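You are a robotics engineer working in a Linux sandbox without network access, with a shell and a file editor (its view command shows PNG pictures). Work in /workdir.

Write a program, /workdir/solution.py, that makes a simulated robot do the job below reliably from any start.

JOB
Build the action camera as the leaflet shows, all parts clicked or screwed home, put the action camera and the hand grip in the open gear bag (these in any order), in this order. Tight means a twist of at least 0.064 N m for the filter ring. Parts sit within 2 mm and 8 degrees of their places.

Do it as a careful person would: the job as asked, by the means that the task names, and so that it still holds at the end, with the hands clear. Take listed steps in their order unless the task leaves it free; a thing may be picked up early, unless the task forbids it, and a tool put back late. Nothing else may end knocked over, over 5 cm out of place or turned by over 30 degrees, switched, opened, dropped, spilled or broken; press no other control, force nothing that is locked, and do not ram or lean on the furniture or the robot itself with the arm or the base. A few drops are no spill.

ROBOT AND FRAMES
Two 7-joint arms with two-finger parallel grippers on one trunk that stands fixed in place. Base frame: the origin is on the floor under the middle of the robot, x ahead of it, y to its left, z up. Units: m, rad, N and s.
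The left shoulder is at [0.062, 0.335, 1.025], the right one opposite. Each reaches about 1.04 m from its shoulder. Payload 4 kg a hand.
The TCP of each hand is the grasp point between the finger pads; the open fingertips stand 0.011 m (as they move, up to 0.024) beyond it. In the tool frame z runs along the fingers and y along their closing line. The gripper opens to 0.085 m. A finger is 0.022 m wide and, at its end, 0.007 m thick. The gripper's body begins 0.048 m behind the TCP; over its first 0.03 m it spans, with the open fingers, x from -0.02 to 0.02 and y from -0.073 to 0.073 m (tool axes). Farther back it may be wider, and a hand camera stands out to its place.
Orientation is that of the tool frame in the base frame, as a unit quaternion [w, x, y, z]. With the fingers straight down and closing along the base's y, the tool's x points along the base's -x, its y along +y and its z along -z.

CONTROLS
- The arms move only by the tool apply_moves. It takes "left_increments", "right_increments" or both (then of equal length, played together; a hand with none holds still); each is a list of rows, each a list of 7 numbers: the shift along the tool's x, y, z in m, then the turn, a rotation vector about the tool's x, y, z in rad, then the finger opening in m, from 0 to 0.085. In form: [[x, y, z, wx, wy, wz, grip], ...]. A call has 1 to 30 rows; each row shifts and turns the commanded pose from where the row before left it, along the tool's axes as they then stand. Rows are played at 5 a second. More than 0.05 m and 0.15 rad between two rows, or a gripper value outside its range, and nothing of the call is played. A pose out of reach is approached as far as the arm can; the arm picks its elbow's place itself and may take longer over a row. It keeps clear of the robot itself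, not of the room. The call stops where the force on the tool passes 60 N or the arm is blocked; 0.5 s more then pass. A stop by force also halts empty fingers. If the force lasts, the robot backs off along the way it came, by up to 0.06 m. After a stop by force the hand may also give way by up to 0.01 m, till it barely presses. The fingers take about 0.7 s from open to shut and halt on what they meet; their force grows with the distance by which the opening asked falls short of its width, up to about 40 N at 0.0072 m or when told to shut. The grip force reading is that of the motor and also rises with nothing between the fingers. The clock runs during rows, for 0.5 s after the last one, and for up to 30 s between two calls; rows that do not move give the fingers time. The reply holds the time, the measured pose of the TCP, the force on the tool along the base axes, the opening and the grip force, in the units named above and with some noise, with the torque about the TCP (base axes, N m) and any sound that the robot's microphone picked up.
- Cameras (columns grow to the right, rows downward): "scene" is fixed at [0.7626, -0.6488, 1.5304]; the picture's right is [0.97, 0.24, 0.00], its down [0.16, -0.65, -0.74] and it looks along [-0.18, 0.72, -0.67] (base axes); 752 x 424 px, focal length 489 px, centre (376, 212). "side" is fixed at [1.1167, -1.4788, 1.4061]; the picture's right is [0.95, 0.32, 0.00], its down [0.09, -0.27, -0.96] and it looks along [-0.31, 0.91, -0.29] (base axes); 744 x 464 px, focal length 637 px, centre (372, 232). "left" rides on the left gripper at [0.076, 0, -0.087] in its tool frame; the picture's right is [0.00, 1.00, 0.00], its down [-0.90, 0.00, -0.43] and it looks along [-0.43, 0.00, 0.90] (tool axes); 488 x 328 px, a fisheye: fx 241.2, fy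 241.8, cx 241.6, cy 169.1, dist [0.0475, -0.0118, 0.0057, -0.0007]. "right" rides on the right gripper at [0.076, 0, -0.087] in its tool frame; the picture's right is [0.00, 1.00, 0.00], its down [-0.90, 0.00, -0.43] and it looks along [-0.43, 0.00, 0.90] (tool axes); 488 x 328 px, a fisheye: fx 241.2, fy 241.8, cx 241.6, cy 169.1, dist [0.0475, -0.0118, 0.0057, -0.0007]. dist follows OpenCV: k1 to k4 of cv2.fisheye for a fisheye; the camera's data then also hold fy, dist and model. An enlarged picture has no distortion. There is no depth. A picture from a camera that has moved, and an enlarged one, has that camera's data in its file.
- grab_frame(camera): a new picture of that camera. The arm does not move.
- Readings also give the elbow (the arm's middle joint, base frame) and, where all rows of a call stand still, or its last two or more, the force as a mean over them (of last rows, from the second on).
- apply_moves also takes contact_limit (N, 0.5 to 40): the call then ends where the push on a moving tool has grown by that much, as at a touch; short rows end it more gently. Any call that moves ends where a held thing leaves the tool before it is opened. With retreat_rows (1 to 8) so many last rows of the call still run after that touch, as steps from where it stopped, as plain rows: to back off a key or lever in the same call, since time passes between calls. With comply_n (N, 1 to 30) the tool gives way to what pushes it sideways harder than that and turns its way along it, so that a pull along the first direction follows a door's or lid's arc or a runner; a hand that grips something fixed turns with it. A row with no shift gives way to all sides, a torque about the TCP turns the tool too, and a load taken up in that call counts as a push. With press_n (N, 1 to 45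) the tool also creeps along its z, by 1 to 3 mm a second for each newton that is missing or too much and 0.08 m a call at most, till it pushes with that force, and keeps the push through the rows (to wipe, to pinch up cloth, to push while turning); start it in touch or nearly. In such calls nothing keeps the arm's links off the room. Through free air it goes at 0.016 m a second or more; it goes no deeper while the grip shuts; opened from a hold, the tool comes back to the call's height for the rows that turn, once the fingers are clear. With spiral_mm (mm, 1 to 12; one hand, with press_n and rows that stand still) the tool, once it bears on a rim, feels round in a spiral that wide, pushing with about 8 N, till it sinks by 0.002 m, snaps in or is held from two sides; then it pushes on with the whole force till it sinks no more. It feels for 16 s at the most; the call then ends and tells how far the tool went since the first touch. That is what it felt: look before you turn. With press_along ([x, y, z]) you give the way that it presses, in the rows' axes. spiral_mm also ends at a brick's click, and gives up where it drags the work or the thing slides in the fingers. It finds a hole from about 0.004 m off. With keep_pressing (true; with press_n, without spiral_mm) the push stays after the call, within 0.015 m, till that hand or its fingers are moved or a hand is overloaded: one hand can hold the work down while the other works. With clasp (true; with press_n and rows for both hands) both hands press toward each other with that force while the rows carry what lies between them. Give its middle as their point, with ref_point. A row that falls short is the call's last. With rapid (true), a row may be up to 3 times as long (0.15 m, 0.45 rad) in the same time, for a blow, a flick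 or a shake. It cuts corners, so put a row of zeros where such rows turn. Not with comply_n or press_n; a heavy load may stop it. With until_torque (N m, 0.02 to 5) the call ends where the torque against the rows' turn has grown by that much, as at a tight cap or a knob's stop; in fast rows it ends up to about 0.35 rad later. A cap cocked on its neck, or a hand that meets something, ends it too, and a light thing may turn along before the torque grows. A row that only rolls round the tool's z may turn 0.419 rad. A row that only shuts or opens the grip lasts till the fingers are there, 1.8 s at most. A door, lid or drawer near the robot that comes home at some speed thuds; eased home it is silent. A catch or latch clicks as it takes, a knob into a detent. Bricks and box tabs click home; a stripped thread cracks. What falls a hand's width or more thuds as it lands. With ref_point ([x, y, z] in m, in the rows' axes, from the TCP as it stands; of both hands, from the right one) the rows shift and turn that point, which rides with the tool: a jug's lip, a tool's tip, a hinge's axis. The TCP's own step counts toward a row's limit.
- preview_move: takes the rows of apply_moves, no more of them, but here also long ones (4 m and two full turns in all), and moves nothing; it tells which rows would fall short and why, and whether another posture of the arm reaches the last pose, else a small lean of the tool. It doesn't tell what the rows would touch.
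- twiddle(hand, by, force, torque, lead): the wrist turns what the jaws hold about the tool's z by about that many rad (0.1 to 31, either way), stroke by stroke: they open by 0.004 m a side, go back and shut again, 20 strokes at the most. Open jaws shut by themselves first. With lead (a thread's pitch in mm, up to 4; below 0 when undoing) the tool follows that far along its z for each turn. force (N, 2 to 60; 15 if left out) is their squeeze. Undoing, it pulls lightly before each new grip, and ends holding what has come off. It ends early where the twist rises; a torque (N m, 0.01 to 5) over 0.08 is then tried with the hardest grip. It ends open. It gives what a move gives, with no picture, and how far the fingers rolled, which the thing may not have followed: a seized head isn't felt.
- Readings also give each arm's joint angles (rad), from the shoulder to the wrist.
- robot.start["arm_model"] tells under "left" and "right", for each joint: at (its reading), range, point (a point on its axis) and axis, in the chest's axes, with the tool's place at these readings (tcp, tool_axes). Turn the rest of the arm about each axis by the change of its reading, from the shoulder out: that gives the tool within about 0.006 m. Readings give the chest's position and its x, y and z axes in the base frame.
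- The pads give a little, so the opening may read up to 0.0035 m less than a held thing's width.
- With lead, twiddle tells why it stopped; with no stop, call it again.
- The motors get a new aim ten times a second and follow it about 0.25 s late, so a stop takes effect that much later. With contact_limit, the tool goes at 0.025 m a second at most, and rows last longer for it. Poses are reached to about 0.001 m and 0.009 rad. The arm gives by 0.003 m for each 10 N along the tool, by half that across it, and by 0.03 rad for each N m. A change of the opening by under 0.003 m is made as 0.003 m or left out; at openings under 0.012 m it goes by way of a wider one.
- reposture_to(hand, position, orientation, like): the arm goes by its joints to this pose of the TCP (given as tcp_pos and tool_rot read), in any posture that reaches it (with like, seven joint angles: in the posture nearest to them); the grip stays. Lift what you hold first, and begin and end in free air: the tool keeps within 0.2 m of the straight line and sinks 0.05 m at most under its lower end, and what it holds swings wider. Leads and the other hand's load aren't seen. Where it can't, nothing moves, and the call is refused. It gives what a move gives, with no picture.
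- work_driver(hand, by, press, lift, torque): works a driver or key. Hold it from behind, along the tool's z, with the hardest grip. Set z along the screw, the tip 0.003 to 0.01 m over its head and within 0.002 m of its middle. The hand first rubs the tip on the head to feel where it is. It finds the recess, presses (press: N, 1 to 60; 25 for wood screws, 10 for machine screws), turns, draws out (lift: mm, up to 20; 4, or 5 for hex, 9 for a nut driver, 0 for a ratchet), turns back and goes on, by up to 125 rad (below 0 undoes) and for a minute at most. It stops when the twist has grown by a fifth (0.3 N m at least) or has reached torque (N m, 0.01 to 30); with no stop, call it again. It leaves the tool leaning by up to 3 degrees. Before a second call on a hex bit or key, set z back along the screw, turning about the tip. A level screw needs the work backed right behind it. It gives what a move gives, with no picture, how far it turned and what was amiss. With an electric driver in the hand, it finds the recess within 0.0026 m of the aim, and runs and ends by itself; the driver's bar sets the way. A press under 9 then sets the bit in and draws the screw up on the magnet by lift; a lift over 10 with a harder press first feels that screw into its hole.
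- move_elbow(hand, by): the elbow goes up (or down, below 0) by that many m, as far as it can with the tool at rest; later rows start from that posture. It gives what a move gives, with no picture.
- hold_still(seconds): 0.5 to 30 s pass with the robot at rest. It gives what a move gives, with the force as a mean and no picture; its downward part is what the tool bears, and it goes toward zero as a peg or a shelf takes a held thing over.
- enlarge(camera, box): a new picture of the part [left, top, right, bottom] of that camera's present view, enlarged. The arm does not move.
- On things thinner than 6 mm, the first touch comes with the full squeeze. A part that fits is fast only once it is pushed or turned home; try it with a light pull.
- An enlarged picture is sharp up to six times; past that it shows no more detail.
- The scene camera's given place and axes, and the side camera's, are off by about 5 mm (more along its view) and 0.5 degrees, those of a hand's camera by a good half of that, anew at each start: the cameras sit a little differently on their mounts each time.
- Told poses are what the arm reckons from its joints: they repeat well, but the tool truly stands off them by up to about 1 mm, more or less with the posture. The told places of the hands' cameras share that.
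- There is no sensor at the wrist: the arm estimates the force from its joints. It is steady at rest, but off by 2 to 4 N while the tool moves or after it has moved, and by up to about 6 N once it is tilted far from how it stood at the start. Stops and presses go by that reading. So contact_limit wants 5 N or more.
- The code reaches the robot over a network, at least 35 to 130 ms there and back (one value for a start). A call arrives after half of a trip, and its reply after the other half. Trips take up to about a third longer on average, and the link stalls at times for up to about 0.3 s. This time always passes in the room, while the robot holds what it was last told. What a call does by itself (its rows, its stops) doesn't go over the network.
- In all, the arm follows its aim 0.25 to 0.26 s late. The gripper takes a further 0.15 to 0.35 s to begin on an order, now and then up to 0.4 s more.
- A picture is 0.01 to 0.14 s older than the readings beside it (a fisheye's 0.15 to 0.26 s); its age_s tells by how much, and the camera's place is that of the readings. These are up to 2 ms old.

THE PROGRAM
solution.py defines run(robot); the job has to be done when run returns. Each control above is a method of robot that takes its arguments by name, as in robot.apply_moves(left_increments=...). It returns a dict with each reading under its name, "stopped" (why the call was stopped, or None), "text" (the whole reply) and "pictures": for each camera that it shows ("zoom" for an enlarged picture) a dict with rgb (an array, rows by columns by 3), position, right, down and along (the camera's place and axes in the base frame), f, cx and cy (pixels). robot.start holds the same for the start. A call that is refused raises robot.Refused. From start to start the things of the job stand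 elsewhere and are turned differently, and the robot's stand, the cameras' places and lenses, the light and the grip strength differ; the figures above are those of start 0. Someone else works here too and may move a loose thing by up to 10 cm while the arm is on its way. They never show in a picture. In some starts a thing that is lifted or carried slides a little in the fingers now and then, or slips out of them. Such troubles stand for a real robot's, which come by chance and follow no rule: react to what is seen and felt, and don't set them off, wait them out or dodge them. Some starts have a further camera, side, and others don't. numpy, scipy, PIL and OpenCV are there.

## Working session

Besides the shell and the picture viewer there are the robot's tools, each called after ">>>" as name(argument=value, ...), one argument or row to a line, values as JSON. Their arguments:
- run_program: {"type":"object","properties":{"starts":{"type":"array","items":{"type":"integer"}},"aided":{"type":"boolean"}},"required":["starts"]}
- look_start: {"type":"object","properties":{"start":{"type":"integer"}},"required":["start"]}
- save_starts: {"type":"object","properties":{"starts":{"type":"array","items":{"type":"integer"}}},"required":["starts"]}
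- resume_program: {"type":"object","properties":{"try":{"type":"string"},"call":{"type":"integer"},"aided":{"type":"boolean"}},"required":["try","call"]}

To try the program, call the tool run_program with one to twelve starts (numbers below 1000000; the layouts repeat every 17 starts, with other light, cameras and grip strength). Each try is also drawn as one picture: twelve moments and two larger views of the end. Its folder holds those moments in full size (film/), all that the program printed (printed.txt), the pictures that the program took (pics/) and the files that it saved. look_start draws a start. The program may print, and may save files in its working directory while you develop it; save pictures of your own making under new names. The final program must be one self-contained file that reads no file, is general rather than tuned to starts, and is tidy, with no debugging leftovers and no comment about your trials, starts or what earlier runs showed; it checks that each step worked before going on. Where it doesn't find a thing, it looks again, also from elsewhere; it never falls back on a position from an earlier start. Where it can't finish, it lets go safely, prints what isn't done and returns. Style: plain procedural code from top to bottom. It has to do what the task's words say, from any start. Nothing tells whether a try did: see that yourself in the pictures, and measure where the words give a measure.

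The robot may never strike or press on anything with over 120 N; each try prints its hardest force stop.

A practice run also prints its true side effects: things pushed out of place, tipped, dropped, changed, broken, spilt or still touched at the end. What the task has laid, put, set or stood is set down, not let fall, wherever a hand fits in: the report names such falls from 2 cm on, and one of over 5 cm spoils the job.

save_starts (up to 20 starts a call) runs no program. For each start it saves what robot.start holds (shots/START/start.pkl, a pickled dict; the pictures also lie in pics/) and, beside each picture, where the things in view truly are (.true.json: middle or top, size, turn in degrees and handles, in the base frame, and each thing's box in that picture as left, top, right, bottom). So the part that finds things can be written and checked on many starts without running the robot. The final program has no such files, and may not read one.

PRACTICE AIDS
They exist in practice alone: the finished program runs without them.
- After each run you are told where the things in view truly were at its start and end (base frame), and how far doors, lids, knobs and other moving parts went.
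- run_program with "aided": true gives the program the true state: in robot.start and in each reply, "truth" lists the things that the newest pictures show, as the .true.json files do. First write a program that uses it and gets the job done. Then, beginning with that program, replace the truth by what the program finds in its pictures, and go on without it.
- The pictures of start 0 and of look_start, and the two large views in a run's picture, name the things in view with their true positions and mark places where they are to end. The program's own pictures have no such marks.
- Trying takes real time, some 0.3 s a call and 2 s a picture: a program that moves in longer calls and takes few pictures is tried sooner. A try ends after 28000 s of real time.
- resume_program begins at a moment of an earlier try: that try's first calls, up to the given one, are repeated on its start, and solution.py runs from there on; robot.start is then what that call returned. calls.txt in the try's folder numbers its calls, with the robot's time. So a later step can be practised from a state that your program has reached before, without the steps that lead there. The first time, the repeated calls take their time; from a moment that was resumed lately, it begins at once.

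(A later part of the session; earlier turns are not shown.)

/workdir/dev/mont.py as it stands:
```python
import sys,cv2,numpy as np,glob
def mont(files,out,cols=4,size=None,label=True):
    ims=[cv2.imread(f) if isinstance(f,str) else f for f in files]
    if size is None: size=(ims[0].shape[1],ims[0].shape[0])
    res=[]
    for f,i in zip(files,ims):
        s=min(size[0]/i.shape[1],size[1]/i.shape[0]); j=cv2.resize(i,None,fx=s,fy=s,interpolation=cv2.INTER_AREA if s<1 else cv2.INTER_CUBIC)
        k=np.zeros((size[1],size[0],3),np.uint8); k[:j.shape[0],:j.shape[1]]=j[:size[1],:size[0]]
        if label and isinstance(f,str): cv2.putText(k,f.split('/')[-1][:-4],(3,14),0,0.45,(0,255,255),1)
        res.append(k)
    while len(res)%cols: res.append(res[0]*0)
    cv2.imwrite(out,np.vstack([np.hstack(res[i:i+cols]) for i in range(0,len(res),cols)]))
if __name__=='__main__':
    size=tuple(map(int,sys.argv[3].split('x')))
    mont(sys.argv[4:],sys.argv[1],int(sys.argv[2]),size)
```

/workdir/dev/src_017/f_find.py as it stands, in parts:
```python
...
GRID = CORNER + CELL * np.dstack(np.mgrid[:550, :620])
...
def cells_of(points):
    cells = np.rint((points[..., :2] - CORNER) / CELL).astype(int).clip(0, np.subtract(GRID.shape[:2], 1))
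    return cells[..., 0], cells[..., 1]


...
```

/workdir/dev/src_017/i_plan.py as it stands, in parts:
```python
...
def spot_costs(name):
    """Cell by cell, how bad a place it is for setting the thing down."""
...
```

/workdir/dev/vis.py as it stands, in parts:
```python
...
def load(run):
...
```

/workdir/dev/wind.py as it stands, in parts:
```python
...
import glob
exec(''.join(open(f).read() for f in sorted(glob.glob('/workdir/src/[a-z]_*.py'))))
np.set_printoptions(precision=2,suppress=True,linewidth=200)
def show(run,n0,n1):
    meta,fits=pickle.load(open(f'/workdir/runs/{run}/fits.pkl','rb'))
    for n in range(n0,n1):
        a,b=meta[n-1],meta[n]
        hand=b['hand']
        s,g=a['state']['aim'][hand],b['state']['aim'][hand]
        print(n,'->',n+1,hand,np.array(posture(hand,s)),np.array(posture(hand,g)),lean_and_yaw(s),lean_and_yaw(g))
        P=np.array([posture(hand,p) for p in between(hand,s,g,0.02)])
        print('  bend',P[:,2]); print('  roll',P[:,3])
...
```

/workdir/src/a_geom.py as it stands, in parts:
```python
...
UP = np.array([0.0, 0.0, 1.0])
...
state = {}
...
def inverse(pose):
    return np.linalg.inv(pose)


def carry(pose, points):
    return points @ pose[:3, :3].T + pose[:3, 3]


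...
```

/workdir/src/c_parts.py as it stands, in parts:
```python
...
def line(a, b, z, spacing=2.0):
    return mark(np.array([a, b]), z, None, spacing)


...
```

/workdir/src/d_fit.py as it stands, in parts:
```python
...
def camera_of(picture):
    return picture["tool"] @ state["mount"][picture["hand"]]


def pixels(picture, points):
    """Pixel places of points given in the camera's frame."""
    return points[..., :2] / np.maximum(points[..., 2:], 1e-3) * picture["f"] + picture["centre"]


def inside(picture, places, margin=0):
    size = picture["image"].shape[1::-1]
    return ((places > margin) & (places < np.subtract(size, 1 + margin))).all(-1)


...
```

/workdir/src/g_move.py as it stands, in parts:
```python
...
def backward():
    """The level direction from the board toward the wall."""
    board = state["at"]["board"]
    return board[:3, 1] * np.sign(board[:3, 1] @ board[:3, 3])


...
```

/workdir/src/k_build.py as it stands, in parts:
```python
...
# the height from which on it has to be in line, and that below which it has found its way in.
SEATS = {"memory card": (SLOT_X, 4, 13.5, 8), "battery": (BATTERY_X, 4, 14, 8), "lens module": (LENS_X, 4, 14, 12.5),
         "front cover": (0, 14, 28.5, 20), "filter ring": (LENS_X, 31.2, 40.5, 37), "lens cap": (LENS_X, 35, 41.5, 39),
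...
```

View /tmp/v.png

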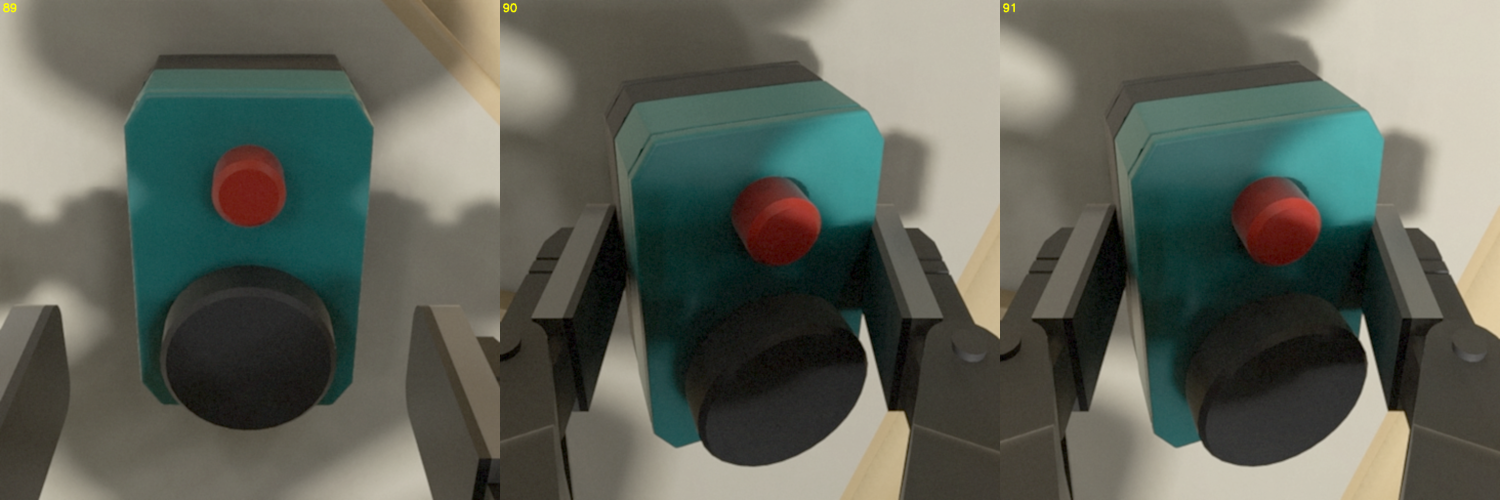

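View /workdir/runs/018_start55/film.png

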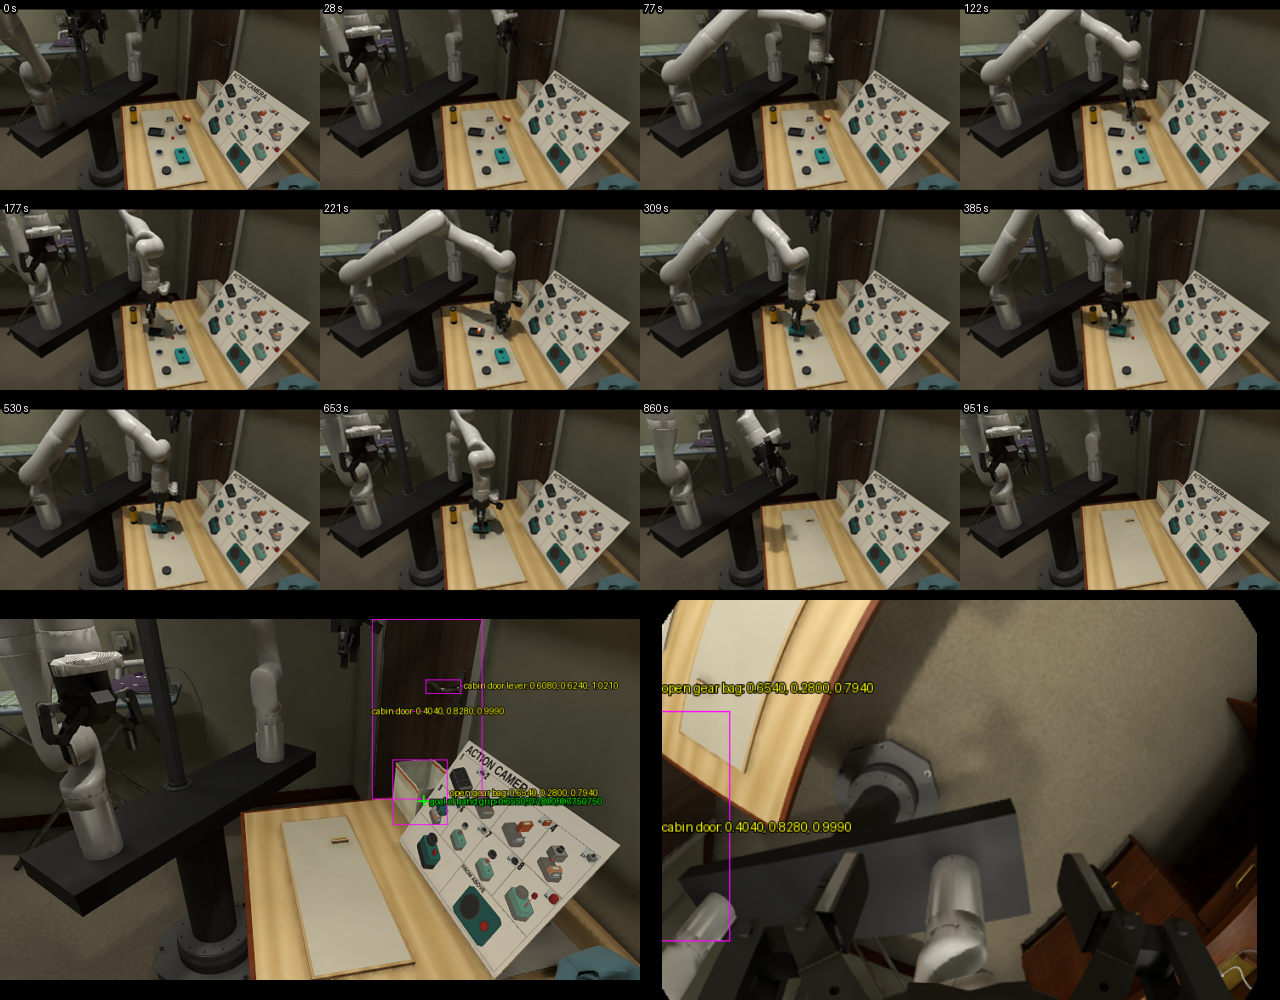

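```bash
cd /workdir; cat > dev/topview.py <<'E'
import sys,glob,pickle,json
exec(''.join(open(f).read() for f in sorted(glob.glob('/workdir/src/[a-z]_*.py'))))
from PIL import Image
out=[]
for run in sys.argv[1:]:
    meta,fits=pickle.load(open(f'/workdir/runs/{run}/fits.pkl','rb'))
    m=[m for m in meta if 'bag' in m['state']['at'] and 'body' in m['state']['at']][0]; state.update(m['state'])
    B=state['at']['board']; back=backward(); along=np.cross(UP,back); F=np.eye(4); F[:3,0]=back;F[:3,1]=along;F[:3,3]=B[:3,3]
    print(run,'bag',(inverse(F)@state['at']['bag'])[:2,3].round(3),'leaf',(inverse(F)@state['at']['leaflet'])[:2,3].round(3),'holder',(inverse(F)@state['at']['memory card'])[:2,3].round(3))
    files=sorted(glob.glob(f'/workdir/runs/{run}/pics/*zoom*.png'))
    u,v=np.meshgrid(np.arange(0.55,-0.5,-0.002),np.arange(0.5,-0.3,-0.002))
    P=carry(F,np.dstack([v,u,0*u]).reshape(-1,3)); acc=np.zeros((*u.shape,3),np.uint8)
    for k in (0,1,2,3):
        img=np.array(Image.open(files[k]).convert('RGB')); p=dict(meta[k],image=img)
        px=pixels(p,carry(inverse(camera_of(p)),P)).reshape(*u.shape,2).astype(np.float32)
        w=cv2.remap(img,px,None,cv2.INTER_LINEAR); ok=inside(p,px); acc[ok]=w[ok]
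    for t in np.arange(-0.5,0.56,0.1):
        c=int((0.55-t)/0.002); cv2.line(acc,(c,0),(c,8),(255,0,0)); cv2.putText(acc,f'{t:.1f}',(c-10,20),0,0.35,(255,0,0))
    for t in np.arange(-0.3,0.5,0.1):
        c=int((0.5-t)/0.002); cv2.line(acc,(0,c),(8,c),(255,0,0)); cv2.putText(acc,f'{t:.1f}',(10,c+4),0,0.35,(255,0,0))
    out.append(acc)
while len(out)%3: out.append(out[0]*0)
Image.fromarray(np.vstack([np.hstack(out[i:i+3]) for i in range(0,len(out),3)])).save('/tmp/v.png')
E
ls runs/018_start55/pics | head -8; python3 dev/topview.py 018_start55 018_start41 018_start51 018_start50 017_start44 018_start49
```

```text
000_left.json
000_left.png
000_right.json
000_right.png
000_scene.json
000_scene.png
000_side.json
000_side.png
018_start55 bag [0.309 0.235] leaf [ 0.204 -0.101] holder [0.043 0.13 ]
018_start41 bag [0.309 0.237] leaf [ 0.169 -0.064] holder [0.042 0.131]
018_start51 bag [0.31  0.237] leaf [ 0.253 -0.099] holder [0.043 0.131]
018_start50 bag [0.31  0.233] leaf [ 0.21 -0.1 ] holder [0.044 0.13 ]
017_start44 bag [0.309 0.235] leaf [ 0.17  -0.063] holder [0.046 0.131]
018_start49 bag [0.311 0.232] leaf [ 0.246 -0.066] holder [0.044 0.131]
```

View /tmp/v.png

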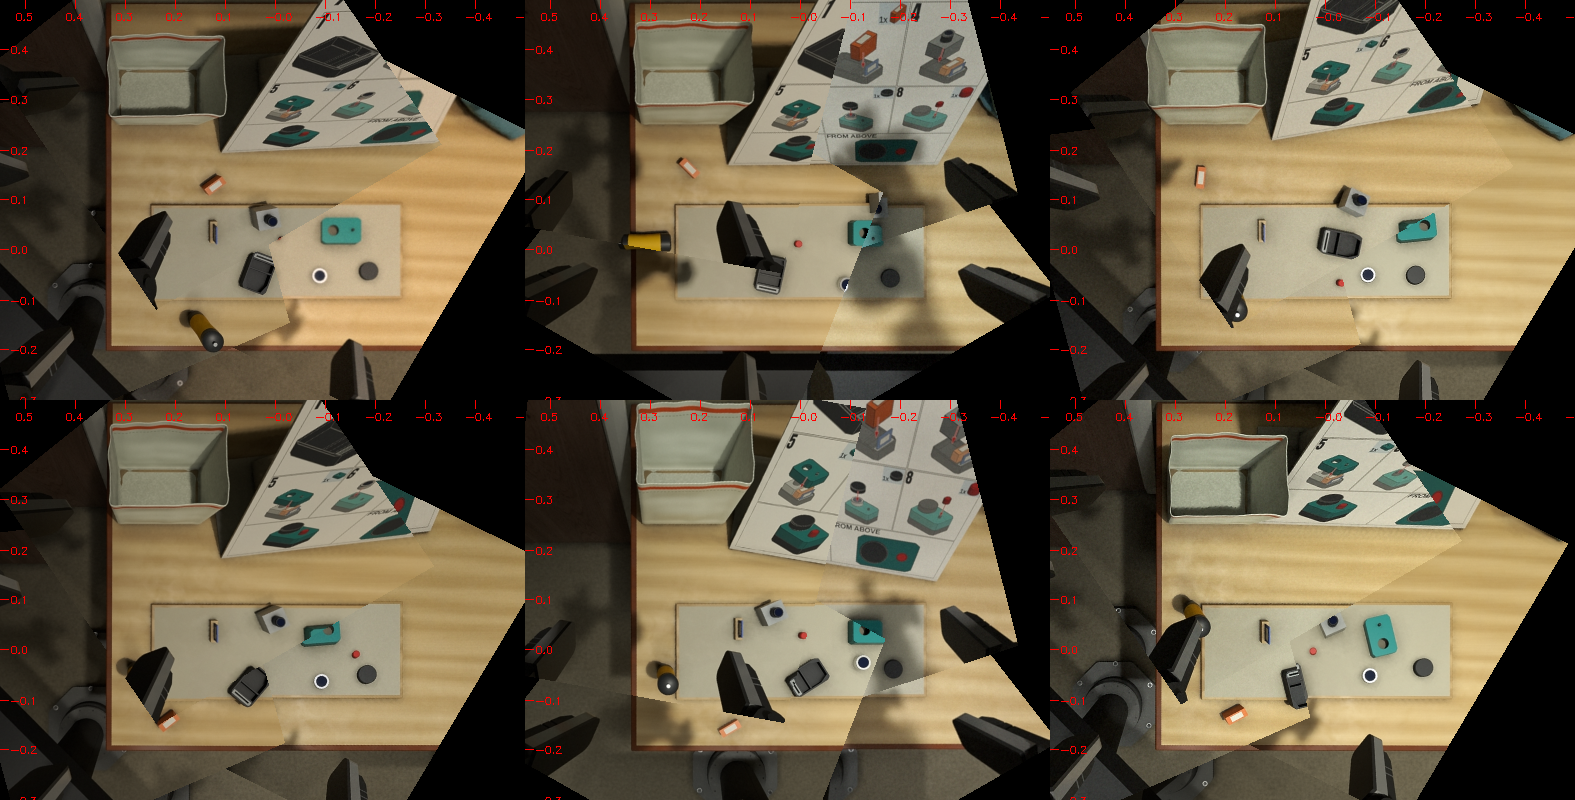

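```bash
cd /workdir; for s in 47 62; do grep -E "locate memory card|find_part memory" runs/018_start$s/log.txt | head -7 | cut -c1-200; done; grep -E "locate battery|find_part battery" runs/018_start41/log.txt | cut -c1-200;  grep -E "locate front|find_part front" runs/018_start40/log.txt | cut -c1-200; grep -A3 "put_aside body" runs/018_start54/log.txt | grep -E "put_aside|locate|set_down" | cut -c1-150; grep -n "^\[.*s > \|set_down" runs/018_start54/log.txt | cut -c1-120
```

```text
[39] 81s  find_part memory card [pic1,pic2,pic3,pic4] = [<575.9,53.9,749.0 y135.9 t0.0>,0.544]   1.0s
[43] 110s  locate memory card =  <576.2,53.4,749.0 y135.0 t0.0> true [0.576, 0.053, 0.761] -45.0 0 [0.72] 0.8s
[62] 144s  find_part memory card [pic16,pic17,pic18,pic19] = [<581.8,35.8,750.1 y-60.5 t90.0>,1.559]   0.8s
[68] 177s  locate memory card =  <581.7,34.6,749.5 y126.9 t90.0> true [0.588, 0.025, 0.75] 28.0 90 [0.81, 0.81] 1.6s
[92] 223s  locate memory card =  <582.2,35.6,750.2 y-155.0 t90.0> true [0.588, 0.025, 0.75] 30.0 90 [0.81, 0.81] 1.5s
[113] 253s  locate memory card =  <582.2,35.7,750.0 y75.3 t90.0> true [0.588, 0.025, 0.75] 30.0 90 [0.81, 0.81] 1.7s
[134] 284s  locate memory card =  <582.2,35.6,750.2 y173.7 t90.0> true [0.588, 0.025, 0.75] 30.0 90 [0.81, 0.81] 1.7s
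[39] 84s  find_part memory card [pic1,pic2,pic3,pic4] = [<607.2,94.9,749.0 y136.2 t0.0>,0.281]   1.0s
[60] 136s  locate memory card =  <606.8,94.4,748.9 y135.0 t0.0> true [0.606, 0.094, 0.761] -45.0 0 [0.73] 0.7s
[81] 174s  locate memory card =  <607.2,93.9,748.9 y135.0 t0.0> true [0.606, 0.094, 0.761] -45.0 0 [0.86] 0.7s
[100] 208s  find_part memory card [pic25,pic26,pic27,pic28] = [<597.6,74.0,750.1 y-55.2 t90.0>,1.190]   0.8s
[140] 284s  locate memory card =  <596.8,74.3,750.1 y97.7 t90.0> true [0.603, 0.064, 0.75] -29.0 90 [0.85, 0.85] 1.7s
[161] 315s  locate memory card =  <596.8,74.1,750.2 y-45.7 t90.0> true [0.603, 0.064, 0.75] -30.0 90 [0.86, 0.86] 1.5s
[182] 345s  locate memory card =  <596.9,74.3,750.1 y114.2 t90.0> true [0.603, 0.064, 0.75] -29.0 90 [0.86, 0.86] 1.6s
[39] 84s  find_part battery [pic1,pic2,pic3,pic4] = [<567.4,173.0,740.0 y134.4 t0.0>,0.661]   1.1s
[72] 153s  locate battery =  <566.0,173.5,740.0 y135.3 t0.0> true [0.566, 0.174, 0.752] -45.0 0 [0.99] 0.7s
[93] 198s  find_part battery [pic22,pic23,pic24,pic25] = [<457.9,109.7,749.0 y148.8 t0.0>,0.575]   0.7s
[97] 221s  locate battery =  <456.9,110.3,749.1 y149.1 t0.0> true [0.457, 0.11, 0.761] -31.0 0 [0.95] 0.7s
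[40] 89s  find_part front cover [pic1,pic2,pic3,pic4] = [<789.3,-165.5,749.0 y-44.3 t0.0>,0.489]   1.0s
[147] 272s  locate front cover =  <788.4,-165.6,749.1 y-44.2 t0.0> true [0.788, -0.166, 0.76] -44.0 0 [0.92] 0.7s
[149] 275s   locate front cover =  <788.9,-165.4,748.9 y-44.2 t0.0> true [0.788, -0.166, 0.76] -44.0 0 [0.91] 0.6s
[155] 286s   find_part front cover [pic41] = [<753.6,-115.5,749.0 y-42.9 t0.0>,0.465]   0.3s
[157] 289s   locate front cover =  <753.1,-115.9,748.9 y-42.7 t0.0> true [0.753, -0.116, 0.76] -43.0 0 [0.9] 2.0s
[176] 326s  find_part front cover [pic44,pic45,pic46,pic47] = [<725.9,-121.0,749.0 y-38.2 t0.0>,0.610]   0.9s
[180] 351s  locate front cover =  <725.5,-122.3,749.6 y-37.9 t0.0> true [0.725, -0.122, 0.76] -38.0 0 [0.77] 0.7s
[41] 110s  > put_aside body
[43] 112s   locate body =  <651.9,-73.4,749.1 y-70.9 t0.0> true [0.651, -0.074, 0.756] -71.0 0 [0.9] 0.8s
[84] 181s  > put_aside body
[86] 183s   locate body =  <513.9,20.3,748.9 y-119.6 t0.1> true [0.513, 0.021, 0.756] -119.0 0 [0.75] 0.8s
[125] 240s  > put_aside body
[127] 242s   locate body =  <514.1,21.3,748.9 y-30.0 t0.2> true [0.513, 0.022, 0.756] -30.0 0 [0.7] 0.8s
[216] 385s  > put_aside body
[218] 387s   locate body =  <513.4,31.1,748.9 y-29.9 t0.1> true [0.513, 0.031, 0.756] -30.0 0 [0.76] 0.7s
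[354] 607s  > put_aside body
[356] 610s   locate body =  <496.2,14.5,749.4 y-92.1 t0.1> true [0.495, 0.014, 0.756] -92.0 0 [0.77] 0.7s
1:[2] 8s > survey
21:[39] 84s > fit memory card
29:[50] 125s   > set_down <512.0,22.0,749.0 y-120.0 t0.0>
50:[82] 177s > fit battery
58:[93] 196s   > set_down <512.0,22.0,749.0 y-30.0 t0.0>
79:[123] 236s > fit lens module
87:[134] 253s   > set_down <508.0,30.0,749.0 y-30.0 t0.0>
114:[175] 308s > fit front cover
139:[214] 380s > fit filter ring
147:[226] 399s   > set_down <508.0,32.0,749.0 y30.0 t0.0>
235:[352] 604s > fit lens cap
243:[363] 621s   > set_down <500.0,24.0,749.0 y-150.0 t0.0>
262:[390] 664s   > set_down <566.0,-32.0,749.0 y90.0 t0.0>
289:[430] 719s > fit shutter cap
308:[458] 757s > pack body
315:[471] 795s  > set_down <688.0,312.1,741.0 y43.9 t0.0> 0.140
322:[483] 820s > pack hand grip
329:[495] 845s  > set_down <656.7,351.3,741.0 y134.0 t0.0> 0.140
```

```bash
cd /workdir; grep -n "pic2[0-3]" runs/018_start47/log.txt | head -5 | cut -c1-150; python3 dev/see.py 018_start47 3 500 20 21 22
```

```text
472:[687] 1264s    measure_grip pic200 =  d=[ 0.01 -0.01 -0.25] r=[-0.    0.11  0.07] [0.87, 0.87] 0.3s
476:[693] 1270s    measure body pic201 = True <618.0,-63.9,748.7 y-150.1 t0.1> d=[ 0.1   0.13 -0.19] [0.91] 0.3s
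481:[701] 1285s    measure body pic205 = True <618.7,-63.8,749.4 y-150.1 t0.0> d=[0.32 0.2  0.23] [0.9] 0.4s
485:[708] 1293s    measure_grip pic206 =  d=[-0.68 -0.    2.7 ] r=[0.02 2.38 0.  ] [0.42, 0.88] 0.3s
489:[714] 1300s    measure body pic207 = True <618.1,-63.8,748.6 y-149.8 t0.1> d=[ 0.   -0.23 -0.41] [0.9] 0.3s
```

View /tmp/v.png

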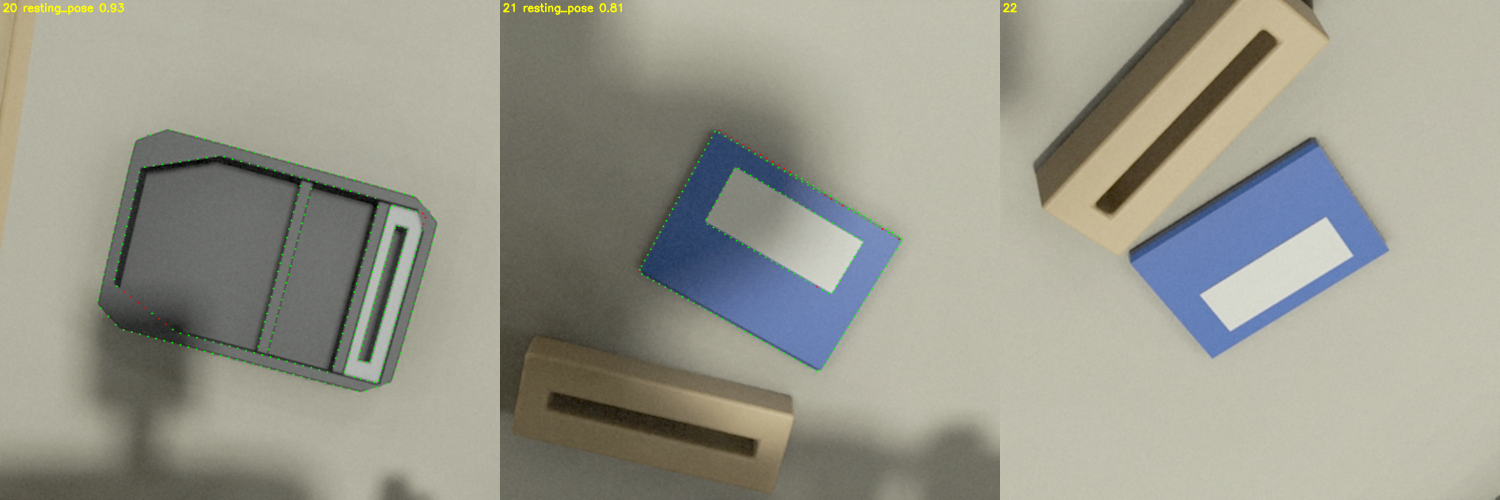

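```bash
cd /workdir; cat > dev/pb.py <<'E'
import sys,glob,pickle
exec(''.join(open(f).read() for f in sorted(glob.glob('/workdir/src/[a-z]_*.py'))))
import re
for f in sorted(glob.glob('/workdir/runs/018_start54/state_*.pkl'),key=lambda f:int(re.findall(r'\d+',f)[-1]))[:7]:
    state.update(pickle.load(open(f,'rb')))
    c=spot_costs('body'); b=state['at']['body']; cell=np.unravel_index(c.argmin(),c.shape)
    print(f[-13:],b[:3,3].round(3),c[cells_of(b[:3,3])].round(2),c.min().round(2),GRID[cell].round(3), [c[cells_of(b[:3,3]+d)].round(2) for d in np.array([(0.003,0,0),(-0.003,0,0),(0,0.003,0),(0,-0.003,0)])])
E
python3 dev/pb.py
```

```text
/state_39.pkl [ 0.653 -0.074  0.749] 2.13 1.22 [0.512 0.022] [np.float64(2.23), np.float64(1.95), np.float64(2.03), np.float64(2.18)]
/state_82.pkl [0.514 0.02  0.749] inf 1.22 [0.512 0.022] [np.float64(inf), np.float64(1.28), np.float64(inf), np.float64(inf)]
state_123.pkl [0.514 0.021 0.749] inf 0.98 [0.508 0.032] [np.float64(inf), np.float64(1.22), np.float64(inf), np.float64(inf)]
state_175.pkl [0.511 0.029 0.749] 1.06 0.85 [ 0.622 -0.026] [np.float64(inf), np.float64(1.01), np.float64(1.07), np.float64(1.11)]
state_214.pkl [0.514 0.031 0.749] inf 0.86 [ 0.622 -0.026] [np.float64(inf), np.float64(1.01), np.float64(inf), np.float64(inf)]
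state_352.pkl [0.496 0.015 0.749] inf 0.86 [ 0.622 -0.026] [np.float64(1.22), np.float64(inf), np.float64(1.1), np.float64(inf)]
state_430.pkl [0.503 0.027 0.749] 1.01 0.86 [ 0.622 -0.026] [np.float64(1.01), np.float64(1.03), np.float64(1.02), np.float64(1.06)]
```

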